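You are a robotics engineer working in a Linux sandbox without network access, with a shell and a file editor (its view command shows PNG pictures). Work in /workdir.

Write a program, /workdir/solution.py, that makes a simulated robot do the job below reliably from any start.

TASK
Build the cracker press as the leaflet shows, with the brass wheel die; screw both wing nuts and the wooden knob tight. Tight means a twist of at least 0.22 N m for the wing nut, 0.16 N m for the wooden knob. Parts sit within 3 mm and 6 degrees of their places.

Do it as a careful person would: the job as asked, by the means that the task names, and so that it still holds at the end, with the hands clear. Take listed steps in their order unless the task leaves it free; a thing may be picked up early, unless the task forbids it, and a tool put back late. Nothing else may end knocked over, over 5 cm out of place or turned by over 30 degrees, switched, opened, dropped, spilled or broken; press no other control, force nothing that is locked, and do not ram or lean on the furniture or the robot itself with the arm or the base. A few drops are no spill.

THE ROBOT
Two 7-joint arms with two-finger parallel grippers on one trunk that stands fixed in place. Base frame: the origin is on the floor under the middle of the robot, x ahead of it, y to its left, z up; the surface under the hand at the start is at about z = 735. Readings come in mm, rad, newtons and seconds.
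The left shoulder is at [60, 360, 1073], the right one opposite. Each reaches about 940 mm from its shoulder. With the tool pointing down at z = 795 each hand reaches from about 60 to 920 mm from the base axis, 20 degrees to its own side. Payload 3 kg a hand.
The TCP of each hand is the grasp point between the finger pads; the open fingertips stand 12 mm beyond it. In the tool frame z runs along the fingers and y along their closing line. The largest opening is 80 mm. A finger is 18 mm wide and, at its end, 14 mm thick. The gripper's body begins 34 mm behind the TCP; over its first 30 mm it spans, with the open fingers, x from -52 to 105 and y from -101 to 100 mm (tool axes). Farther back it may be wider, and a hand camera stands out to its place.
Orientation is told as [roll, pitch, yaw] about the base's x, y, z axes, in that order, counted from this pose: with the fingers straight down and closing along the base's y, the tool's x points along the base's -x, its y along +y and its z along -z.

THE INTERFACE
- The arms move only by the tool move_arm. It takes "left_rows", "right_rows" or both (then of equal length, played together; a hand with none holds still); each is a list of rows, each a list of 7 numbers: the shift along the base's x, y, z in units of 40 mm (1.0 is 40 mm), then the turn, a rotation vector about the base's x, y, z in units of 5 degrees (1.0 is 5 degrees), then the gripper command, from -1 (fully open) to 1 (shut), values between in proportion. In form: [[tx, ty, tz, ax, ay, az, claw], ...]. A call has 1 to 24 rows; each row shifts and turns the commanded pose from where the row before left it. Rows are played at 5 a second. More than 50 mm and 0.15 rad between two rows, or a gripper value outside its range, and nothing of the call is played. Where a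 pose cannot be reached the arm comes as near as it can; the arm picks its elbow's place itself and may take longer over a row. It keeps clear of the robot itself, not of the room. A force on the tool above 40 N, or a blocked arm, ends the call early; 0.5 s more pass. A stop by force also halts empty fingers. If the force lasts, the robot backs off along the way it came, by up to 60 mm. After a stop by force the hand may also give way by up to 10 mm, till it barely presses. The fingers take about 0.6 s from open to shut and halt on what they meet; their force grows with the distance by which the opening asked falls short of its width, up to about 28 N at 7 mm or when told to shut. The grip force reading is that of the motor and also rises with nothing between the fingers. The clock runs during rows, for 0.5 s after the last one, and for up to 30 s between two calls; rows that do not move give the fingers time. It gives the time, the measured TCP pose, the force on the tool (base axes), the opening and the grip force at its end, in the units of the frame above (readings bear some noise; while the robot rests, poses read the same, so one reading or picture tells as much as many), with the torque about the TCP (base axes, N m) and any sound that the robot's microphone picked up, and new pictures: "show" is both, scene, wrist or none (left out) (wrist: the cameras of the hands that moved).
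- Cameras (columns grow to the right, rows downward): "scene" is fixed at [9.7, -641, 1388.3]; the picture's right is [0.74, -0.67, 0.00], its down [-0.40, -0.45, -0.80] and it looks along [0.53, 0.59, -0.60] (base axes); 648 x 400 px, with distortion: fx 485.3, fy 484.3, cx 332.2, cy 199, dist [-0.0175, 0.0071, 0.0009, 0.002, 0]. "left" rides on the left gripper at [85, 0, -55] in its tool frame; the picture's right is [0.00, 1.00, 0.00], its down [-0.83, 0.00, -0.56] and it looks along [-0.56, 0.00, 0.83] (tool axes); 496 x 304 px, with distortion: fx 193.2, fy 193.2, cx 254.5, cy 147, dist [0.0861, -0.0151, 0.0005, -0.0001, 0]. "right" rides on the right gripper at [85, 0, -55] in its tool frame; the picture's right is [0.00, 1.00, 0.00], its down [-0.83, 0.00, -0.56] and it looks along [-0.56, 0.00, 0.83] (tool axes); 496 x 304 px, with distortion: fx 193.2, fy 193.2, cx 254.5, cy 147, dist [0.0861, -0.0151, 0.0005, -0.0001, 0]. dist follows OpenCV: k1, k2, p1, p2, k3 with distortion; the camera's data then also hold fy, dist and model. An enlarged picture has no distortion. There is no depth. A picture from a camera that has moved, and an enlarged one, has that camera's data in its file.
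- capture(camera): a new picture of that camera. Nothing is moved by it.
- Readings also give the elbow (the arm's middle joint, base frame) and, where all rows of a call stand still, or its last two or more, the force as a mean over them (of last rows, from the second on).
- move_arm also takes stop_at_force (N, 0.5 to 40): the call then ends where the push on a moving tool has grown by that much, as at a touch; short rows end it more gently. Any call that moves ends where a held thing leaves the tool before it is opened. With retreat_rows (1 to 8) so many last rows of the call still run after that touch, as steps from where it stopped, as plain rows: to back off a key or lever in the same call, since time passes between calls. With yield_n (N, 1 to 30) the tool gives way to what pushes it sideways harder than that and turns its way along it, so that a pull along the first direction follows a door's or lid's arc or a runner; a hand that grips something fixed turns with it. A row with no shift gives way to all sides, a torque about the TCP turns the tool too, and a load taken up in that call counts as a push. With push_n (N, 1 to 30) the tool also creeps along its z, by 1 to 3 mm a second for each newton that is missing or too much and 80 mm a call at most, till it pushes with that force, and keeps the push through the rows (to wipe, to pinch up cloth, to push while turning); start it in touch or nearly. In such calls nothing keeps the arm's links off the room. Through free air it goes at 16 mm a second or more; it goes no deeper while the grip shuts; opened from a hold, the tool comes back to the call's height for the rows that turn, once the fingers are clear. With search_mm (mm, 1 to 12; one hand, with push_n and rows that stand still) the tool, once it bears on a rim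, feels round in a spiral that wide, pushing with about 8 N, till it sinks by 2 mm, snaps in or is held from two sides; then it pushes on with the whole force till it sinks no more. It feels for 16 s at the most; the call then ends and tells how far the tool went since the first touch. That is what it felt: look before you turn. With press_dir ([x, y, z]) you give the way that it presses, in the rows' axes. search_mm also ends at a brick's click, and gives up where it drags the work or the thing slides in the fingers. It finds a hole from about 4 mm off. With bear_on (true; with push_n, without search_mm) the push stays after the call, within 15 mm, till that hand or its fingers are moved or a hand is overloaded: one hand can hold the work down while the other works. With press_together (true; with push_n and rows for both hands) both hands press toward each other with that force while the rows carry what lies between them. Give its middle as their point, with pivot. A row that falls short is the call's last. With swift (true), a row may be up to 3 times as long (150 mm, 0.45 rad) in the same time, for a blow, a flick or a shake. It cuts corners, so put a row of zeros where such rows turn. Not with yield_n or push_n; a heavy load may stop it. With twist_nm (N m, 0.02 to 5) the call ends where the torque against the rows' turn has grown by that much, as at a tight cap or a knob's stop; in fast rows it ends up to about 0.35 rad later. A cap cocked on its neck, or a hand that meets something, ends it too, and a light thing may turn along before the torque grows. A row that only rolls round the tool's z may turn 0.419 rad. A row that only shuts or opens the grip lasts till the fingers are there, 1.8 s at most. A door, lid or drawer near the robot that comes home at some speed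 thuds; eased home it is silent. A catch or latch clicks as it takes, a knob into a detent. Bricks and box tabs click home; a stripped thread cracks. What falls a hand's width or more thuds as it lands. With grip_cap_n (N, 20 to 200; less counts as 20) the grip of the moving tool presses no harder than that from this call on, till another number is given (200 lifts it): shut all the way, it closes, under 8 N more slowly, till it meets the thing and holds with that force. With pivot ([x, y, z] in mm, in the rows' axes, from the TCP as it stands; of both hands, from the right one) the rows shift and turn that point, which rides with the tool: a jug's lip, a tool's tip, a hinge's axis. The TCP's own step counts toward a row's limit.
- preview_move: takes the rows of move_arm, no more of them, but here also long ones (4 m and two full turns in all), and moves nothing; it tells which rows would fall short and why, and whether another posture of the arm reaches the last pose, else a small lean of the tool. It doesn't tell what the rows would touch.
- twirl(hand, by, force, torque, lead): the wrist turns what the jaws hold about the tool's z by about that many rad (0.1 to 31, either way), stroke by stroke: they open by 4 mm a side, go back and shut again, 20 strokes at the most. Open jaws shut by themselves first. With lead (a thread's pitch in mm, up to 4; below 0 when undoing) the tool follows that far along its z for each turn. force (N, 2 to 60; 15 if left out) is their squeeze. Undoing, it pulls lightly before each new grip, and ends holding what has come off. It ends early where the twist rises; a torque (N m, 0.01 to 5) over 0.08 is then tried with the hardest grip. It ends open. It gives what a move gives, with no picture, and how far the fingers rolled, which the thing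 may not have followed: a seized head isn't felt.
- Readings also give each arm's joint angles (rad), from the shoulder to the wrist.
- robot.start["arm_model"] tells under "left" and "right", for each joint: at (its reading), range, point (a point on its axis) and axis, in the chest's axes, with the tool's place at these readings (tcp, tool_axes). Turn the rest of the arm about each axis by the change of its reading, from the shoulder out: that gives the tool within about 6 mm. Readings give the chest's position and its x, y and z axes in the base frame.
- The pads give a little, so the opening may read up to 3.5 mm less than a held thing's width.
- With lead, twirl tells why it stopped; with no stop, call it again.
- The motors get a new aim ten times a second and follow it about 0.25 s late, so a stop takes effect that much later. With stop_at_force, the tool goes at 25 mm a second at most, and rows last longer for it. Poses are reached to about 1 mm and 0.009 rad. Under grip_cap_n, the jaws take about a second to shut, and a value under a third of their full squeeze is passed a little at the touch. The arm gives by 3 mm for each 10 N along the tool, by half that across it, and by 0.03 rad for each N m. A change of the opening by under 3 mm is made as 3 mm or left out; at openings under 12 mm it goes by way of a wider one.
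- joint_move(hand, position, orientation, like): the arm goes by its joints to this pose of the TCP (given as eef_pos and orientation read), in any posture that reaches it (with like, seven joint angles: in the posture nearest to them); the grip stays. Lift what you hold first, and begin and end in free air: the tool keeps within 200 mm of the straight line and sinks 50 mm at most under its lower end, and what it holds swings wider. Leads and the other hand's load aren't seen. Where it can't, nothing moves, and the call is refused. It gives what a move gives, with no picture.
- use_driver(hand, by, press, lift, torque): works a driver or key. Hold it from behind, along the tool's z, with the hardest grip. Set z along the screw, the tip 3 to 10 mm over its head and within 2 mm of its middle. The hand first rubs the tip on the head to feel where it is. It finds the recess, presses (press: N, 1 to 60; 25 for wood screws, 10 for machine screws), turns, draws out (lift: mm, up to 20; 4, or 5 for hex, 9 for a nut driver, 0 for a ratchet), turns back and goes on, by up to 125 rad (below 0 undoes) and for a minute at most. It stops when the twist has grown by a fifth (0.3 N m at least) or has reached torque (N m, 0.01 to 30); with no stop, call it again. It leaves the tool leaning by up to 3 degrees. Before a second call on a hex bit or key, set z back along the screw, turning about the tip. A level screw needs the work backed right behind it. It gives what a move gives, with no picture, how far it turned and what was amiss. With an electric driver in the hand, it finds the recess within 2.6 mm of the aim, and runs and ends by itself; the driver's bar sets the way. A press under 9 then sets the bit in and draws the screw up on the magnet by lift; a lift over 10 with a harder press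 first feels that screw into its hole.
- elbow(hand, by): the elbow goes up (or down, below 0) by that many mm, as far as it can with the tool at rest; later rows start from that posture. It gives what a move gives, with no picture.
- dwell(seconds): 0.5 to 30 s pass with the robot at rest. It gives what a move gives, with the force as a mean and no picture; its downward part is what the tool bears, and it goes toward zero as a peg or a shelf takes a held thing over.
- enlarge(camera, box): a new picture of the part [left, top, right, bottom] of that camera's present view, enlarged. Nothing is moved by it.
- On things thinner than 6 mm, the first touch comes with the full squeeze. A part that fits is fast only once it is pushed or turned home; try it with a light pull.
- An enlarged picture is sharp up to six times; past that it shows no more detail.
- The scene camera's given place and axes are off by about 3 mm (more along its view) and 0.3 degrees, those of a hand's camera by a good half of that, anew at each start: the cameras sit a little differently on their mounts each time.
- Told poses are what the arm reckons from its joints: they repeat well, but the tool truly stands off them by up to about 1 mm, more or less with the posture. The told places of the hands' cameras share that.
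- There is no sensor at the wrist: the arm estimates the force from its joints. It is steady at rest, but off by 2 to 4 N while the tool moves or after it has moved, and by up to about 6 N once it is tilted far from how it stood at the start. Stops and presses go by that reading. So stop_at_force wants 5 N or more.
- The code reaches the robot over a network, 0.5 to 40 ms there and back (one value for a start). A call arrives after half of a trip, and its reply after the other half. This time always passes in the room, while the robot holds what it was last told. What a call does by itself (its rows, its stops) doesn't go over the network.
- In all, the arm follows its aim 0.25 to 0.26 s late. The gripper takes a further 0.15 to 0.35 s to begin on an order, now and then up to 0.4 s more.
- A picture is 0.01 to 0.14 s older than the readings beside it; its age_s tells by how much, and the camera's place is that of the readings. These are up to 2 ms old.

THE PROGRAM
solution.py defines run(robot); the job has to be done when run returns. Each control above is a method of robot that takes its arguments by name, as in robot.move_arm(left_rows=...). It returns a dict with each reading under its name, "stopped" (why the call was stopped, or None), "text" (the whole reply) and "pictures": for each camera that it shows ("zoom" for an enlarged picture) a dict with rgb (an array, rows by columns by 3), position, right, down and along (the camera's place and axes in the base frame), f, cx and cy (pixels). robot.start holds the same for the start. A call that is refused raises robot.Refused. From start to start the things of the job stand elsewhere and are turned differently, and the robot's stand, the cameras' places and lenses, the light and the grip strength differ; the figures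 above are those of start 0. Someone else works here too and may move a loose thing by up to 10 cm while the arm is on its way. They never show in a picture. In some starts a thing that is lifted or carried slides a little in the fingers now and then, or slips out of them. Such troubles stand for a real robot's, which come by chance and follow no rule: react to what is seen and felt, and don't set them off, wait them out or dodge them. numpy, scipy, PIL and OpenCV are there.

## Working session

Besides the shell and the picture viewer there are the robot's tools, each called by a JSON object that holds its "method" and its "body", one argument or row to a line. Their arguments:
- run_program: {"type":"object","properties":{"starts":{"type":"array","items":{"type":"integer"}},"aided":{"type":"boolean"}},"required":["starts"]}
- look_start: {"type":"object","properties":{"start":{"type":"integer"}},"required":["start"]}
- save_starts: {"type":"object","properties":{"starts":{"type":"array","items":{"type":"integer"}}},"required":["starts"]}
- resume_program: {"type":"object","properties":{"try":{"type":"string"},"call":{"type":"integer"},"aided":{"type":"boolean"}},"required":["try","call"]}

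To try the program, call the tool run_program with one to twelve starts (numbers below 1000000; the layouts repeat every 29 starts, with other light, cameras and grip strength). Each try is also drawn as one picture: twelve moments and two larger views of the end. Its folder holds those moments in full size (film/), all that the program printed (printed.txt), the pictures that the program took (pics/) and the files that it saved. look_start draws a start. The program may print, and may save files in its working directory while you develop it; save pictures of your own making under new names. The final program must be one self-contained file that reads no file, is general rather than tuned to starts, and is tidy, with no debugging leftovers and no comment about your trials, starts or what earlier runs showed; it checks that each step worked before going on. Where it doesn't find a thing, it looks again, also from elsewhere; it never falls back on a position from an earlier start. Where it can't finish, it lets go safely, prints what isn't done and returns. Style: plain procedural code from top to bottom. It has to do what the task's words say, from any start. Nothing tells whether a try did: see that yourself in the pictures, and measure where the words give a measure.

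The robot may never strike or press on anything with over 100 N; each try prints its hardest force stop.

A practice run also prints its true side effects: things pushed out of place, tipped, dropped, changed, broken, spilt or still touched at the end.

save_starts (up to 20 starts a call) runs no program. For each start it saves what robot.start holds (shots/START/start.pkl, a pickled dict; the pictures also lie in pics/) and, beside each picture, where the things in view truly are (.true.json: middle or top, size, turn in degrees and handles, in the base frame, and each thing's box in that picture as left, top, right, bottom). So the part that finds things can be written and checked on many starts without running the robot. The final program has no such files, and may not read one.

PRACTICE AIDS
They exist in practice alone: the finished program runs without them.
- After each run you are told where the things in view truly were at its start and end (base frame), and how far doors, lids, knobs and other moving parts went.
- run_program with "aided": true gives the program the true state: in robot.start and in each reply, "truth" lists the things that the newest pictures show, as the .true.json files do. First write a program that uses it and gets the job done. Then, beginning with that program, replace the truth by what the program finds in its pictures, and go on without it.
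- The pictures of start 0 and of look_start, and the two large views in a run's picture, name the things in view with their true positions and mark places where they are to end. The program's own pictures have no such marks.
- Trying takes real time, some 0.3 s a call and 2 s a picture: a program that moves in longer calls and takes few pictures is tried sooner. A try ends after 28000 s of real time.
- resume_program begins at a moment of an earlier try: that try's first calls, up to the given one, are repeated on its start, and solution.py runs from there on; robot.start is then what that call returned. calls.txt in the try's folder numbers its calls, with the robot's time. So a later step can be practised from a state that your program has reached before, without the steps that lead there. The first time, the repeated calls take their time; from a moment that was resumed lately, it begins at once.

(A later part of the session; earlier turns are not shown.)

```bash
cd /workdir/dev; cat p5_take.py p6_build.py
```

```text
# ---------------------------------------------------------------- taking

# How a thing is held: its width, how far above its foot the TCP is, the step between the fingers' possible headings.
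GRIPS = {'black spacer': (18, 43, 5), 'white spacer': (18, 87, 5), 'dish': (57, 24, 5), 'holder': (57.5, 24, 5),
         'die': (48, 17.5, 5), 'barrel': (48, 75, 5), 'plunger': (9.5, 116, 90), 'top plate': (52, 17, 180),
         'nut': (17, 17, 180), 'ring': (30, 19, 5), 'knob': (48, 32, 5)}


def merit(hand, tool, columns, points, rise):
    """How well a tool pose suits an arm that comes down to it from rise above; at 0 or less it won't do."""
    roll = abs(roll_of(hand, tool))
    reach = [stretch(hand, shift(z=z) @ tool) for z in (0, rise)]
    if roll > 135 or max(reach) > FULL_STRETCH or min(reach) < FOLDED or wrist(hand, tool)[2] < TABLE + 120:
        return -99.0
    heights = (0,) if tilt(tool) > 165 else (0, 25, 60, 120)
    room = min(clearance(hand, shift(z=z) @ tool, columns, points) for z in heights)
    strain = roll / 500 + ramp(roll + 180 - tilt(tool), 125, 200) + ramp(reach[0], FULL_STRETCH - 25, FULL_STRETCH + 25)
    return min(room - 1, 12) / (1 + 2 * strain)


def near(points, pose, radius=330):
    return points[np.hypot(*(points[:, :2] - pose[:2, 3]).T) < radius]


def gape(width):
    return min(width + 13, 80)


def grip(hand, thing, grasp, width, cock=np.eye(4)):
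    """Looks at a thing from above and from close by, and grips it. A grasp is the tool's pose in the thing's frame
    once the fingers are shut; they come to it turned by cock. Tells whether it holds the thing; it doesn't if things
    have been moved."""
    kind, model, approach = thing['kind'], SHAPES[thing['kind']], grasp @ cock
    park(other_hand(hand))
    now.claw[hand] = claw_for(gape(width))
    travel(hand, shift(z=60) @ thing['pose'] @ approach)
    views = [wide_view(hand)]
    from_afar, still = check_around(thing, views)
    if not still:
        return False
    top = apply(thing['pose'], model['skin'])[:, 2].max()
    move(hand, at_height(thing['pose'] @ approach, top + 38), step=16)
    views.append(close_view(hand, apply(thing['pose'], model['skin']), 10))
    pose = resettle(kind, thing['pose'], views, 4, screens(thing))[0]
    if resettle(kind, pose, views[1:], 2, screens(thing))[1] < 0.42:
        if from_afar > 0.45:
            return False
        raise lost(thing, 'is not where it was')
    before, thing['pose'], tool = thing['pose'] @ approach, pose, pose @ approach
    if np.abs(tool - before)[:3, :3].max() > 0.15:
        return False
    move(hand, at_height(tool, top + 18))
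    reached = feel(hand, tool, 5) <= 3
    if reached:
        set_fingers(hand, 0)
    if not (reached and -5.5 < opening(hand) - width < 5):
        thing['misses'] += 1
        raise lost(thing, 'is not between the fingers')
    thing['in hand'], thing['width'] = inverse(grasp), opening(hand)
    thing['in hand'][[0, 2], 3] = (inverse(tcp(hand)) @ pose)[[0, 2], 3]
    now.held[hand] = thing
    return True


def lift_off(hand):
    """Lifts the held thing, or puts it back and lets go if it is caught."""
    start = now.aim[hand]
    if play(hand, way(hand, start, shift(z=30) @ start, 8), stop_at_force=25):
        move(hand, start, step=4)
        raise Setback(f'the {let_go(hand)["kind"]} is caught')


def see_in_hand(hand, views):
    """Measures how a thing sits in the fingers, where it may have slid or swung. Tells the score."""
    thing, tool = now.held[hand], tcp(hand)
    model, pads = SHAPES[thing['kind']], tool @ shift(z=5)
    sideways = tilt(DOWN @ thing['in hand']) > 30
    freedom = [1.5, 0.3, 4, 0.5, 2, 0.5 if sideways else 3 * (model['period'] > 0)]
    pose, score = thing['pose'], 0.0
    guesses = [pose] + (look_alikes('nut', pose, views) if thing['kind'] == 'nut' else [])
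    for slid, swung, guess in product(range(0, 31, 6), (0, -8, 8, -16, 16), guesses):
        if score < 0.65 or slid == swung == 0:
            first = pads @ shift(z=slid) @ turn('y', swung) @ inverse(pads) @ guess
            other, merit = fit(model, first, views, freedom, 4, axes=tool, pivot=pads[:3, 3])
            if merit > 1.1 * score:
                pose, score = other, merit
    square = DOWN @ inverse(tool) @ pose
    thing['in hand'] = DOWN @ (upright(square) if tilt(square) < 1.5 else square)
    follow_load(hand)
    return score


def let_go(hand):
    thing = now.held.pop(hand)
    set_fingers(hand, opening(hand) + 12)
    return thing


# ---------------------------------------------------------------- building

def stage(kind, guide, x, seat, entry, lowest=0.0, thread=0.0, twist=0.0):
    """A step of the leaflet: a part goes on a guide, x from its middle along the line of the posts. Over the table,
    seat is the height at which it comes to rest, entry that at which it meets the guide, and lowest the least height
    of the TCP that leaves the hand clear. A screwed part goes the last mm on a thread, until it holds a twist."""
    return SimpleNamespace(kind=kind, guide=guide, x=x, seat=TABLE + seat, entry=TABLE + entry, lowest=TABLE + lowest,
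                           thread=thread, twist=twist)


OVER_POSTS = stage('holder', 'base', 0, 64, POST_TOP)
STEPS = [*(stage('black spacer', 'base', s * POST_X, 18, POST_TOP, 162) for s in SIDES),
         stage('dish', 'base', 0, 18, 22), OVER_POSTS,
         stage('die', 'holder', 0, 72, 89, 101), stage('barrel', 'holder', 0, 82, 89),
         stage('plunger', 'barrel', 0, 82, 162),
         *(stage('white spacer', 'base', s * POST_X, 72, POST_TOP, 162) for s in SIDES),
         stage('top plate', 'plunger', 0, 162, 222, 192),
         *(stage('nut', 'base', s * POST_X, 174, POST_TOP, 192, thread=8, twist=0.5) for s in SIDES),
         stage('ring', 'plunger', 0, 174, 222, 192), stage('knob', 'plunger', 0, 210, 222, 192, thread=6, twist=0.4)]
PITCH = 1.25
START_ROLL = 90
ROD_PLAY = 8  # degrees by which the knob takes the square rod along in its hole


def seat_of(step, height):
    """The pose of a step's part, headed as the base is, on its way down."""
    return shift(*named(step.guide)['pose'][:2, 3], height) @ turn('z', heading(named('base')['pose'])) @ shift(step.x)


def best_turn(hand, thing, step, in_hand):
    """The merit of the best of a seat's equal turns for a thing that is held so, and that turn."""
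    width, seat = GRIPS[step.kind][0], seat_of(step, step.seat)
    allowed_for = ['plunger'] if step.thread else [step.guide] if step.lowest > TABLE and not step.x else []
    columns, options = hand_columns(width, width + 12), []
    points = near(obstacles(thing, *map(named, allowed_for)), seat)
    spins = turns_of(SHAPES[step.kind]['period'])
    if step.thread:
        spins = [turn('z', START_ROLL - roll_of(hand, seat @ inverse(in_hand)))]
    for spin in spins:
        tool = seat @ spin @ inverse(in_hand)
        low, high = max(tool[2, 3], step.lowest), tool[2, 3] + max(step.entry, TABLE + POST_TOP) - step.seat + 16
        options.append((merit(hand, at_height(tool, low), columns, points, high - low), spin))
    return max(options, key=lambda option: option[0])


def plan_grasp(thing, step, pose):
    """The best hand and grasp, after their merit, that take a thing that stands so straight to its seat."""
    width, height, period = GRIPS[thing['kind']]
    columns, points = hand_columns(width, gape(width)), near(obstacles(thing), pose)
    options = []
    for hand in HANDS if tilt(pose) < 25 else ():
        there = None
        for spin in turns_of(period):
            grasp = shift(z=height) @ spin @ DOWN
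            here = merit(hand, pose @ grasp, columns, points, 180)
            if here > 0:
                if there is None or SHAPES[thing['kind']]['period']:
                    there = best_turn(hand, thing, step, inverse(grasp))[0]
                if there > 0:
                    ease = 1 - stretch(hand, pose @ grasp) / 1000
                    options.append((min(here, there) + 0.2 * (here + there) + ease, hand, grasp))
    return max(options, key=lambda option: option[0], default=(0, None, None))


def guide_view(hand, step):
    rim = circle(8 if step.x or step.guide == 'plunger' else 30, 0, n=8)[:, :3]
    if step.kind == 'holder':
        rim = np.array([(s * POST_X, 0, 0) for s in SIDES])
    return past_load(close_view(hand, np.vstack([apply(seat_of(step, step.entry - z), rim) for z in (0, 15)]), 10))


def see_guide(step, views):
    """Measures where the top of a step's guide is."""
    guide = named(step.guide)
    top = seat_of(step, step.entry)[:3, 3]
    freedom = [2, 2, 1, 0.3, 0.3, 1.5 * (SHAPES[step.guide]['period'] > 0)]
    pose, score = guide['pose'], 0.0
    for first in [pose] + neighbours(pose, 4) + neighbours(pose, 8):
        if score < 0.5:
            other = fit(SHAPES[step.guide], first, views, freedom, 3, screens(guide), pivot=top)
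            pose, score = other if other[1] > 1.2 * score else (pose, score)
    if score < 0.33:
        raise Setback(f'the {step.guide} is not to be seen')
    set_pose(guide, at_height(upright(pose, apply(inverse(guide['pose']), top)), guide['pose'][2, 3]))


def stations(hand, step, spin):
    """Two tool poses from which the camera sees a step's guide past the held thing."""
    seat, held = seat_of(step, step.entry + 20), inverse(now.held[hand]['in hand'])
    if step.kind == 'top plate':
        return [seat @ spin @ held @ shift(y=85 * s) for s in SIDES]
    swing = turn('z', -np.copysign(75, roll_of(hand, seat @ spin @ held)))
    return [seat @ aside @ spin @ held @ shift(x=-35) for aside in (swing, np.eye(4))]


def askew(hand, step):
    """Whether the held thing has swung or slid too far in the fingers to be put on."""
    thing = now.held[hand]
    return tilt(DOWN @ thing['in hand']) > (5 if step.thread else 20) or opening(hand) < thing['width'] - 2.5


def line_up(hand, step):
    """Carries the held thing over its guide, looks at both from three places and lines them up. Gives its turn."""
    thing = now.held[hand]
    for _ in range(3):
        spin, views = best_turn(hand, thing, step, thing['in hand'])[1], []
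        for station in stations(hand, step, spin):
            travel(hand, station)
            overview = wide_view(hand)
            views.append(past_load(overview))
            if not check_around(landmark(), views)[1]:
                break
            views.append(guide_view(hand, step))
        else:
            break
    else:
        raise Setback('the base does not stay in its place')
    score = see_in_hand(hand, [overview, close_view(hand, points_of([thing]), 8)])
    if score < 0.4 or askew(hand, step):
        raise Setback(f'the {step.kind} sits badly in the fingers')
    if step.kind == 'top plate':
        see_guide(OVER_POSTS, views)
    see_guide(step, views)
    over = seat_of(step, step.entry + 12) @ spin @ inverse(thing['in hand'])
    move(hand, at_height(over, now.aim[hand][2, 3]), over)
    views.append(guide_view(hand, step))
    see_guide(step, views)
    close = seat_of(step, step.entry + 5) @ spin @ inverse(thing['in hand'])
    move(hand, close)
    if apart(tcp(hand), close) > 0.6:
        move(hand, close)
    return spin


def sink(hand, height):
    """Lowers the TCP to a height, feeling for the hole where the held thing bears on a rim. Tells if it got there."""
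    for _ in range(2):
        start = now.aim[hand]
        slow = at_height(start, max(start[2, 3] - 18, height))
        play(hand, way(hand, start, slow, 2.5) + way(hand, slow, at_height(start, height), 5), stop_at_force=12)
        if tcp(hand)[2, 3] > height + 4:
            play(hand, [now.aim[hand]] * 2, push_n=8, search_mm=4)
        if tcp(hand)[2, 3] <= height + 4:
            return True
    return False


def roll(hand, degrees, pace, **options):
    """Rolls the tool clockwise about its z, by pace degrees a row. Tells whether that was stopped."""
    count = int(abs(degrees) / pace) + 1
    return play(hand, [now.aim[hand] @ turn('z', degrees * (k + 1) / count) for k in range(count)], **options)


def half_turn(hand, thing, step, pace, **options):
    """Turns the held thing clockwise as far as the wrist goes. Tells whether it got tight."""
    while (rest := roll_of(hand, now.aim[hand]) + START_ROLL) > 2:
        stopped = roll(hand, rest, pace, twist_nm=step.twist, **options)
        if stopped and 'torque' not in stopped:
            raise lost(thing, f'could not be turned: {stopped}')
        if stopped and roll(hand, 30, 2, twist_nm=step.twist):
            return True
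    return False


def screw(hand, step, free):
    """Screws the held thing down in half turns until it holds its twist, slowly after the first free ones. A hand that
    is off the thread's axis is pulled round it, which shows where the axis is."""
    thing = now.held.pop(hand)
    axis, foot = thing['pose'][:2, 3], thing['pose'][2, 3]
    for count in range(26):
        aim, start = now.aim[hand], tcp(hand)
        if half_turn(hand, thing, step, 23 if count < free else 7.6, **(dict(push_n=6) if count < 3 else {})):
            if count < free:
                raise lost(thing, 'jams before it is down')
            now.held[hand], thing['width'] = thing, opening(hand)
            return
        if roll_of(hand, start) > START_ROLL - 30:
            axis = 0.3 * axis + 0.35 * (start + tcp(hand))[:2, 3]
        set_fingers(hand, max(thing['width'] + 12, 46))
        now.aim[hand][:2, 3], foot = aim[:2, 3], max(foot - PITCH / 2, step.seat)
        centred = shift(*axis, max(foot + GRIPS[step.kind][1], step.lowest)) @ turn('z', yaw_of(now.aim[hand])) @ DOWN
        play(hand, [centred @ turn('z', -22.5 * k) for k in range(9)])
        play(hand, [centred @ turn('z', -180)])
        set_fingers(hand, 0)
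        if abs(opening(hand) - thing['width']) > 3:
            raise lost(thing, 'does not lie between the fingers as it did')
    raise lost(thing, 'does not get tight')


def look_at_seat(step, home, views, others):
    """A step's part as the views show it at home, with its score. The holder's collar hides less of the die than its
    model does, and a nut may stand at any heading."""
    model, others = SHAPES[step.kind], () if step.kind == 'die' else others
    spins = turns_of(20)[:9] if step.kind == 'nut' else [np.eye(4)]
    freedom = [2, 2, 0.5, 0, 0, 6 * (model['period'] > 0)]
    pose, score = best_of([fit(model, home @ spin, views, freedom, 3, others) for spin in spins])
    return pose, score * colour_match(model, pose, views, others)


def leave_seated(hand, step, home):
    """Lets go of a step's part and checks that it is at home. A knob first turns the rod back to the middle of its play."""
    if step.kind == 'knob':
        set_fingers(hand, opening(hand) + 10)
        set_fingers(hand, 0)
        roll(hand, -ROD_PLAY, 2)
    thing = let_go(hand)
    thing.update(pose=home, level=step.seat - TABLE)
    move(hand, shift(z=50) @ now.aim[hand], step=16)
    pose, score = look_at_seat(step, home, [close_view(hand, points_of([thing]), 15)], screens(thing))
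    if score < SURE and not step.thread:
        raise lost(thing, 'is not on its seat')
    thing.update(pose=home @ turn('z', heading(pose) - heading(home)), built=True)


def insert(hand, step):
    """Puts the held thing on its guide, lowers it as far as the hand can go, screws it tight if need be and lets go."""
    thing = now.held[hand]
    spin = line_up(hand, step)
    home = seat_of(step, step.seat) @ spin
    if step.kind == 'top plate':
        over_posts = seat_of(OVER_POSTS, OVER_POSTS.entry + 5) @ spin @ inverse(thing['in hand'])
        if sink(hand, over_posts[2, 3]):
            move(hand, over_posts)
    if not sink(hand, max((home @ inverse(thing['in hand']))[2, 3] + step.thread - 1, step.lowest)):
        move(hand, at_height(now.aim[hand], tcp(hand)[2, 3] + step.entry + 12 - thing['pose'][2, 3]))
        raise Setback(f'the {step.kind} does not go on')
    if step.thread:
        screw(hand, step, step.thread / (PITCH / 2) - 3)
    leave_seated(hand, step, home)


def on_guide(pose, step):
    return apart(pose, seat_of(step, 0)) < 4 and step.seat - 3 < pose[2, 3] < step.entry - 2 and tilt(pose) < 8


def screw_in_place(thing, step):
    """Takes hold of a part that hangs on its thread and screws it tight."""
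    width, height, period = GRIPS[step.kind]
    hand = min(HANDS, key=lambda hand: stretch(hand, thing['pose'] @ DOWN))
    grasps = [shift(z=max(height, step.lowest - thing['pose'][2, 3])) @ spin @ DOWN for spin in turns_of(period)]
    if not grip(hand, thing, min(grasps, key=lambda grasp: abs(roll_of(hand, thing['pose'] @ grasp))), width):
        raise Setback(f'the {step.kind} has moved')
    screw(hand, step, 0)
    leave_seated(hand, step, seat_of(step, step.seat))
```

```bash
cd /workdir/dev; cat p7_shift.py p8_seek.py p9_job.py
```

```text
# ---------------------------------------------------------------- making things ready to be taken

# How a thing that lies on its side is held: its width, and how far from its foot the fingertips' far corner may be.
SIDE_GRIPS = {'nut': (37, [15]), 'ring': (30, [15]), 'black spacer': (18, [42, 28]), 'white spacer': (18, [78, 50]),
              'barrel': (48, [72, 45]), 'plunger': (9.5, [105, 70, 40]), 'knob': (48, [34]), 'die': (48, [13]),
              'dish': (57, [18])}
TUBES = ('black spacer', 'white spacer', 'barrel', 'ring')
BALANCE = {'nut': 8.5, 'plunger': 40, 'knob': 27}  # the height of the centre of gravity, where it is not the middle
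STEEPEST = 56
SHUT = hand_columns(0, 0)


def slanted_grasps(kind, pose, floor):
    """Grasps with a leaning tool, each with a cocking that the closing fingers will take out, its width, and a cost
    for holding badly."""
    if tilt(pose) < 45:
        width, height, period = GRIPS[kind]
        slides, cocks = ((0, -35, 35), (0, -8, 8)) if kind == 'top plate' else ((0,), (0,))
        return [(shift(x, 0, height + abs(cock) / 3) @ spin @ DOWN @ turn('y', lean), turn('x', cock), width, abs(cock))
                for spin, lean, x, cock in product(turns_of(max(period, 15)), range(-24, 25, 8), slides, cocks)]
    width, places = SIDE_GRIPS.get(kind, (0, []))
    grasps = []
    for along, spin, lean in product(places, (-90, 90), range(-140, 141, 4)):
        corner = pose @ shift(z=along) @ turn('z', spin) @ DOWN @ turn('y', lean)
        tool = corner @ shift(-9 * np.sign(corner[:3, 0] @ pose[:3, 2]), 0, -FINGERTIP)
        lowest = apply(tool, [(9 * s, 0, FINGERTIP) for s in SIDES])[:, 2].min()
        tool = shift(z=max(corner[2, 3] - 11, floor + 0.3) - lowest) @ tool
        grasps.append((inverse(pose) @ tool, np.eye(4), width, (places[0] - along) / 5))
    if kind == 'nut':
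        over_boss = inverse(pose) @ shift(*apply(pose, (0, 0, 6)) + (0, 0, 15)) @ turn('z', heading(pose))
        variants = [(cock, 0) for cock in range(-30, 31, 15)] + [(0, -5), (0, 5)]
        for spin, (cock, x) in product(range(0, 360, 90), variants):
            grasps.append((over_boss @ turn('z', spin) @ DOWN @ shift(x), turn('z', cock), 16 if spin % 180 else 13,
                           abs(cock) / 5 + abs(x) / 9))
    return grasps


def can_put(tool, width):
    return tilt(tool) > 180 - STEEPEST and clears_floor(tool, hand_columns(width, width + 12), 0)


def stance(kind, in_hand, width, daring):
    """The pose, over a floor at the origin, in which a hand can stand a thing that it holds so most nearly upright.
    It leans by no more than a share, daring, of the angle at which it would topple."""
    points, tool = SHAPES[kind]['skin'], inverse(in_hand)
    foot = np.hypot(*points[points[:, 2] < 1, :2].T).max()
    axis = unit(np.cross(tool[:3, 2], (0, 0, -1)))
    for degrees in np.arange(0, daring * np.degrees(np.arctan2(foot, BALANCE.get(kind, height_of(kind) / 2))), 2):
        pose = np.eye(4)
        pose[:3, :3] = Rotation.from_rotvec(degrees * axis, degrees=True).as_matrix()
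        pose[2, 3] = -apply(pose, points)[:, 2].min()
        for gap in (0, 1, 2):
            if can_put(shift(z=gap) @ pose @ tool, width):
                return shift(z=gap) @ pose
    return None


def laid_down(kind, in_hand, width):
    """The pose, over a floor at the origin, in which a hand can let go of a thing that it cannot stand up: on its side
    if the tool can lean that far, or else as it hangs."""
    swings = [DOWN @ turn('y', lean) @ in_hand for lean in sorted(range(-24, 25, 2), key=abs)]
    pose = min(swings, key=lambda pose: (abs(tilt(pose) - LYING.get(kind, 90)) + 30 * abs(pose[2, 0])) // 4)
    pose = shift(*-middle(kind, pose)) @ pose
    pose = shift(z=-apply(pose, SHAPES[kind]['skin'])[:, 2].min()) @ pose
    while not can_put(pose @ inverse(in_hand), width):
        pose = shift(z=0.5) @ pose
    return pose


def slanted_plans(thing, pose, least=0):
    """The ways, best first, to take a thing from a pose with a slanted grasp of more than the least merit. A tube on
    its side may be taken by either end."""
    kind, plans = thing['kind'], []
    points, floor = near(obstacles(thing), pose), floor_at(middle(kind, pose))
    ends = [pose, pose @ shift(z=height_of(kind)) @ DOWN] if kind in TUBES and tilt(pose) > 45 else [pose]
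    for end in ends:
        for grasp, cock, width, cost in slanted_grasps(kind, end, floor):
            tool, columns = end @ grasp @ cock, hand_columns(width, gape(width))
            if tilt(tool) < 180 - STEEPEST or not clears_floor(tool, columns):
                continue
            for hand in HANDS:
                value = merit(hand, tool, columns, points, 180)
                if value > least:
                    standing = stance(kind, inverse(grasp), width, 0.58)
                    rank = cost + (180 - tilt(tool)) / 10 + stretch(hand, tool) / 100 - min(value, 6)
                    rank += 30 if standing is None else (tilt(standing) + standing[2, 3]) / 3
                    plans.append(SimpleNamespace(hand=hand, pose=end, grasp=grasp, cock=cock, width=width, rank=rank,
                                                 stands_up=standing is not None))
    return sorted(plans, key=lambda plan: plan.rank)


def free_spots(thing):
    """Places on and between the trays with room for a thing, the roomiest and nearest first."""
    trays = [other['pose'][:2, 3] for other in now.things if 'tray' in other['kind']]
    (x0, y0), (x1, y1) = np.min(trays, 0) - 100, np.max(trays, 0) + 100
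    spots = np.array([(x, y, floor_at((x, y, TABLE))) for x in np.arange(x0, x1, 25) for y in np.arange(y0, y1, 25)])
    room = cKDTree(obstacles(thing)[:, :2]).query(spots[:, :2])[0]
    cost = np.hypot(*(spots[:, :2] - thing['pose'][:2, 3]).T) / 10 - np.minimum(room, 55)
    return [shift(*spots[k]) for k in np.argsort(cost) if room[k] > 22]


def at_rest(pose):
    """The pose that a thing takes up when it is let go of just over the floor."""
    return unrolled(pose) if tilt(pose) > 45 else at_height(upright(pose), floor_at(pose[:3, 3]))


def plan_put(hand, thing, in_hand, width, step):
    """Where to put a thing that is held so, after the merit of that place: upright where it can be taken straight to
    its seat, or else on its side where it can be stood up."""
    kind, columns = thing['kind'], hand_columns(width, width + 12)
    standing, everything = stance(kind, in_hand, width, 0.8), obstacles(thing)
    rest = laid_down(kind, in_hand, width) if standing is None else standing
    tree, places = cKDTree(everything[:, :2]), []
    for place in free_spots(thing)[:120]:
        points, poses = near(everything, place), [place @ spin @ rest for spin in turns_of(15)]
        rated = [(merit(hand, pose @ inverse(in_hand), columns, points, 180), pose) for pose in poses
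                 if tree.query(apply(pose, SHAPES[kind]['skin'])[::7, :2])[0].min() > 8]
        for value, pose in sorted(rated, key=lambda option: -option[0])[:3:2]:
            if value > 2:
                if standing is None:
                    then = 6 * any(plan.stands_up for plan in slanted_plans(thing, at_rest(pose)))
                else:
                    then = plan_grasp(thing, step, at_rest(pose))[0]
                places.append((min(value, then), pose))
        if len(places) >= 40 or any(value > 5 for value, _ in places):
            break
    return max(places, key=lambda option: option[0], default=(0, None))


def plan_shift(thing, step):
    """A slanted plan, if there is one, after which the thing can be put where it is easier to take."""
    plans = slanted_plans(thing, thing['pose'])
    for stands_up in (True, False):
        for plan in [plan for plan in plans if plan.stands_up == stands_up][:8:2]:
            if plan_put(plan.hand, thing, inverse(plan.grasp), plan.width, step)[0] > 0:
                return plan
    return None


def set_down(hand, step):
    """Puts the held thing on a free spot."""
    thing = now.held[hand]
    pose = plan_put(hand, thing, thing['in hand'], thing['width'], step)[1]
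    if pose is None:
        raise Setback(f'there is no place to put the {thing["kind"]}')
    tool = pose @ inverse(thing['in hand'])
    travel(hand, shift(z=60) @ tool)
    move(hand, shift(z=30) @ tool)
    if feel(hand, shift(z=8) @ tool) < 1.5:
        feel(hand, shift(z=-1) @ tool, 2)
    let_go(hand)
    thing.update(pose=at_rest(pose), level=floor_at(pose[:3, 3]) - TABLE)
    move(hand, shift(z=40) @ now.aim[hand], step=10)


def relocate(thing, step):
    """Takes a thing any way it can be taken and puts it where it is easier to take. Tells whether there was a way."""
    plan = plan_shift(thing, step)
    if plan:
        thing['pose'] = plan.pose
        if grip(plan.hand, thing, plan.grasp, plan.width, plan.cock):
            lift_off(plan.hand)
            see_in_hand(plan.hand, [close_view(plan.hand, points_of([thing]), 8)])
            set_down(plan.hand, step)
    return bool(plan)


def behind(thing, course):
    """Poses in which shut fingers stand just behind a thing, to shove it along the x of a course; the best first."""
    body, centre = points_of([thing]), middle(thing['kind'], thing['pose'])
    height = max(body[:, 2].min() + 2.5, body[:, 2].max() - 34)
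    yaws = sorted(range(0, 360, 30), key=lambda yaw: yaw % 90 > 0)
    for lean, aside, yaw in product((0, -15, 15, -30, 30, -42, 42), (0, -6, 6), yaws):
        tip = shift(*centre[:2], height + abs(lean) / 6) @ course @ shift(y=aside) @ turn('z', yaw)
        tool = tip @ DOWN @ turn('y', lean) @ shift(z=-FINGERTIP)
        while (gap := gap_to(SHUT, apply(inverse(tool), body))) < 5:
            tool = shift(*(gap - 6.5) * course[:3, 0]) @ tool
        if gap_to(SHUT[:4], apply(inverse(tool), body)) < 10:
            yield tool


def free_run(body, tree, course):
    """How far the points of a body can go along the x of a course before they come closer to those of a tree."""
    lengths = np.arange(0, 311, 10)
    gaps = np.array([tree.query(body + length * course[:3, 0], distance_upper_bound=4)[0] for length in lengths])
    crowding = ramp(gaps, 4, 0).sum(1)
    return lengths[crowding > 1.5 * crowding[0] + 1].min(initial=310) - 10


def plan_shove(thing, step):
    """The hand, tool pose and stride, if any, that shove a thing to where it is easily taken. Since one on its side
    may roll, the courses nearest to its axis are tried first."""
    pose, points = thing['pose'], near(obstacles(thing), thing['pose'], 600)
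    tree = cKDTree(points)

    def passes(hand, tool):
        return clears_floor(tool, SHUT) and merit(hand, tool, SHUT, points, 180) > 0

    def handy(place):
        return plan_grasp(thing, step, place)[0] > 2 or slanted_plans(thing, place, 2)

    axis = turn('z', heading(pose) + 90 if tilt(pose) > 45 else heading(named('base')['pose']))
    for course in sorted((axis @ spin for spin in turns_of(15)), key=lambda course: -abs(course[:3, 0] @ axis[:3, 0])):
        run = free_run(points_of([thing]), tree, course)
        strides = [length * course[:3, 0] for length in (35, 65, 95, 135, 185, 245, 300) if length <= run]
        stride = next((stride for stride in strides if handy(shift(*stride - 8 * unit(stride)) @ pose)), None)
        for tool in behind(thing, course) if stride is not None else ():
            for hand in HANDS:
                if all(passes(hand, shift(*share * stride) @ tool) for share in np.linspace(0, 1, 12)):
                    return hand, tool, stride
    return None


def shove(thing, step):
    """Shoves a thing that cannot be gripped into the open. Tells whether there was a way."""
    plan = plan_shove(thing, step)
    if plan:
        hand, tool, stride = plan
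        park(other_hand(hand))
        now.claw[hand] = claw_for(0)
        travel(hand, shift(z=60) @ tool)
        if check_around(thing, [wide_view(hand)])[1]:
            move(hand, shift(z=30) @ tool)
            if feel(hand, tool) < 3:
                play(hand, way(hand, now.aim[hand], shift(*stride) @ tool, 4), stop_at_force=15)
                thing['pose'] = shift(*(tcp(hand) - tool)[:2, 3] - 6 * unit(stride[:2])) @ thing['pose']
                move(hand, shift(*-5 * unit(stride)) @ now.aim[hand], step=5)
            move(hand, shift(z=90) @ now.aim[hand])
            check_around(thing, [wide_view(hand)])
    return bool(plan)


def make_way(thing, step):
    """Moves a thing to where it is easier to take, by a shove first if the fingers keep missing it. Tells whether
    there was a way."""
    ways = relocate, shove
    if thing['misses'] > 1:
        ways, thing['misses'] = ways[::-1], 0
    return any(attempt(thing, step) for attempt in ways)


def overreach(pose):
    """How far a post of a base that stands so lies beyond an arm's reach."""
    posts = apply(pose, [(s * POST_X, 0, 0) for s in SIDES])
    return max(np.hypot(*(posts - shoulder)[:, :2].T).max() for shoulder in SHOULDERS.values()) - 765


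def base_stride():
    """The shortest free way by which the base comes within reach of both arms."""
    base = named('base')
    tree, rim = cKDTree(obstacles(base)[:, :2]), apply(base['pose'], SHAPES['base']['edges'][:, :3])[:, :2]
    strides = [np.array([-x, y]) for x in range(0, 131, 5) for y in range(-60, 61, 5)]
    strides.sort(key=lambda stride: 10 * max(overreach(shift(*stride) @ base['pose']) + 4, 0) + np.hypot(*stride))
    return next(stride for stride in strides
                if not stride.any() or all(tree.query(rim + t * stride)[0].min() > 6 for t in (0.3, 0.6, 1)))


def bring_base_near():
    """Where a post is beyond an arm's reach, slides the base toward the robot, with the fingers spread in its ring."""
    base, stride = named('base'), base_stride()
    if overreach(base['pose']) <= 0 or not stride.any():
        return
    points = near(obstacles(), base['pose'])
    points = points[points[:, 2] > TABLE + 30]
    grasps = [(hand, shift(z=18 + FINGERTIP) @ spin @ DOWN) for hand in HANDS for spin in turns_of(5)]
    hand, grasp = max(grasps, key=lambda option: merit(option[0], base['pose'] @ option[1], hand_columns(0, 36),
                                                       points, 190))
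    park(other_hand(hand))
    now.claw[hand] = claw_for(10)
    travel(hand, base['pose'] @ grasp)
    if check_around(base, [wide_view(hand)])[1]:
        move(hand, shift(z=160) @ base['pose'] @ grasp, shift(z=15) @ base['pose'] @ grasp)
        if feel(hand, shift(z=-2) @ base['pose'] @ grasp, 2) < 5:
            move(hand, shift(z=0.8) @ at_height(now.aim[hand], tcp(hand)[2, 3]))
            set_fingers(hand, 32)
            move(hand, shift(*stride) @ now.aim[hand], step=5)
            set_pose(base, shift(*stride) @ base['pose'])
            set_fingers(hand, 10)
        move(hand, shift(z=190) @ now.aim[hand], step=16)
        check_around(base, [wide_view(hand)])



# ---------------------------------------------------------------- after a setback

def look_around(pose, margin):
    """Views of a place, and of a margin around it, from three sides or from as near to them as an arm gets."""
    hand = min(HANDS, key=lambda hand: np.hypot(*(pose[:2, 3] - SHOULDERS[hand][:2])))
    park(other_hand(hand))
    now.claw[hand], views = -1.0, []
    for yaw in (-75, 0, 75):
        above = at_height(shift(*pose[:3, 3]), 1020) @ turn('z', bearing(hand, pose) + yaw)
        with suppress(Setback):
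            travel(hand, above @ shift(x=-40) @ turn('y', 15) @ DOWN)
        views.append(close_view(hand, pose[None, :3, 3], margin))
    return views


def find_anyhow(thing, step, views, mirages=()):
    """The best pose, with its score, for a thing that may have fallen onto its seat, its guide or anywhere else."""
    kind, known = thing['kind'], things_but(thing) + list(mirages)
    found = [look_at_seat(step, seat_of(step, step.seat), views, solids_of(known))]
    if found[0][1] < 0.45 or step.thread:
        leans = (0, LYING[kind]) if kind in LYING else (0,)
        rests = rests_of(kind, 3, leans) + (rests_of(kind, 12) if kind in ON_SUPPORTS else [])
        found.append(find(kind, rests, views, area_for(kind), known))
        found += [find(kind, rests_of(kind, FLOORS[part['kind']][2], leans), views, square_around(part['pose'], 110), known)
                  for part in floors() if part['built']]
        for height in np.arange(step.seat + 6, step.entry + 1, 6) if kind != 'die' else ():
            found += [match(kind, seat_of(step, height) @ spin, views, 4, solids_of(known))
                      for spin in (turns_of(30)[:6] if kind == 'nut' else [np.eye(4)])]
    return best_of(found)


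def seek(thing, step):
    """Looks for a lost thing around its last place, and then all over the table; takes a closer look if in doubt. A
    doubtful find is good enough in the end, since a thing is looked at again before it is gripped."""
    views, mirages, best = look_around(at_height(thing['pose'], TABLE), 300), [], (None, 0.0)
    if share_seen(landmark()['kind'], landmark()['pose'], views, screens(landmark())) > 0.5:
        spot(landmark(), views, False)
    for places in ((), (), SURVEY, SECOND_SURVEY, ()):
        if best[1] < 0.36:
            views += survey(places)
            pose, score = find_anyhow(thing, step, views, mirages)
            if 0 < score < 0.55:
                mirages.append(dict(thing, pose=pose))
                pose, score = find_anyhow(thing, step, look_around(shift(*middle(step.kind, pose)), 70))
            best = best_of([best, (pose, score)])
    pose, score = best
    thing['vain'] += score <= SURE
    if score > SURE:
        seated = score > 0.36 and on_guide(pose, step) and pose[2, 3] < step.seat + 3 and not step.thread
        thing.update(pose=seat_of(step, step.seat) if seated else pose, level=floor_at(pose[:3, 3]) - TABLE,
                     lost=False, built=seated)


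def recover(step):
    """Lifts an empty hand clear, and looks for a step's part if it is lost."""
    for hand in HANDS:
        if hand not in now.held and tcp(hand)[2, 3] < 1000:
            set_fingers(hand, opening(hand) + 12)
            move(hand, shift(z=40) @ now.aim[hand], step=10)
    for thing in now.things:
        if thing['lost'] and thing['kind'] == step.kind and thing['vain'] < 3 and not now.held:
            seek(thing, step)


# ---------------------------------------------------------------- the job

def loose_parts(step):
    return [thing for thing in things_but() if thing['kind'] == step.kind and not thing['built']]


def fetch(step):
    """Takes a step's part in a hand that can bring it to its seat, first moving it elsewhere if need be."""
    for _ in range(10):
        plans = [(*plan_grasp(thing, step, thing['pose']), thing) for thing in loose_parts(step)]
        if not plans:
            raise Setback(f'no {step.kind} is to be found')
        plans.sort(key=lambda plan: -plan[0])
        _, hand, grasp, thing = plans[0]
        if hand and thing['misses'] < 2:
            if grip(hand, thing, grasp, GRIPS[step.kind][0]):
                lift_off(hand)
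                return
        elif not any(make_way(part, step) for *_, part in plans):
            break
    raise lost(thing, 'cannot be taken')


def parts_built():
    return sum(thing['built'] for thing in now.things)


def install(step):
    """Does a step, trying again after setbacks. Tells whether it is done."""
    wanted = parts_built() + 1
    for attempt in range(9):
        try:
            if attempt:
                recover(step)
            for hand in list(now.held):
                if attempt % 2 == 0 or askew(hand, step):
                    set_down(hand, step)
            hanging = [thing for thing in loose_parts(step) if step.thread and on_guide(thing['pose'], step)]
            if hanging and not now.held:
                screw_in_place(hanging[0], step)
            if parts_built() < wanted:
                if not now.held:
                    fetch(step)
                insert(*now.held, step)
            return True
        except (Setback, now.robot.Refused) as trouble:
            print(f'{step.kind}: {trouble}')
    return False


def withdraw(step):
    """Puts down what a hand still holds, and takes both hands away."""
    for hand in HANDS:
        try:
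            if hand in now.held:
                set_down(hand, step)
            park(hand)
        except (Setback, now.robot.Refused) as trouble:
            print(f'withdrawing the {hand} hand: {trouble}')


def begin(robot):
    now.robot, now.reading, now.things = robot, robot.start, []
    now.claw, now.held, now.mount, now.wood, now.lens = dict.fromkeys(HANDS, -1.0), {}, {}, {}, {}
    now.aim = {hand: tcp(hand) for hand in HANDS}


def run(robot):
    begin(robot)
    to_do = list(STEPS)
    try:
        take_stock()
        bring_base_near()
        while to_do and install(to_do[0]):
            del to_do[0]
    except (Setback, robot.Refused) as trouble:
        print(f'Cannot begin: {trouble}')
    withdraw((to_do or STEPS)[0])
    print('Not done: ' + ', '.join(step.kind for step in to_do) if to_do else 'The press is built.')
```

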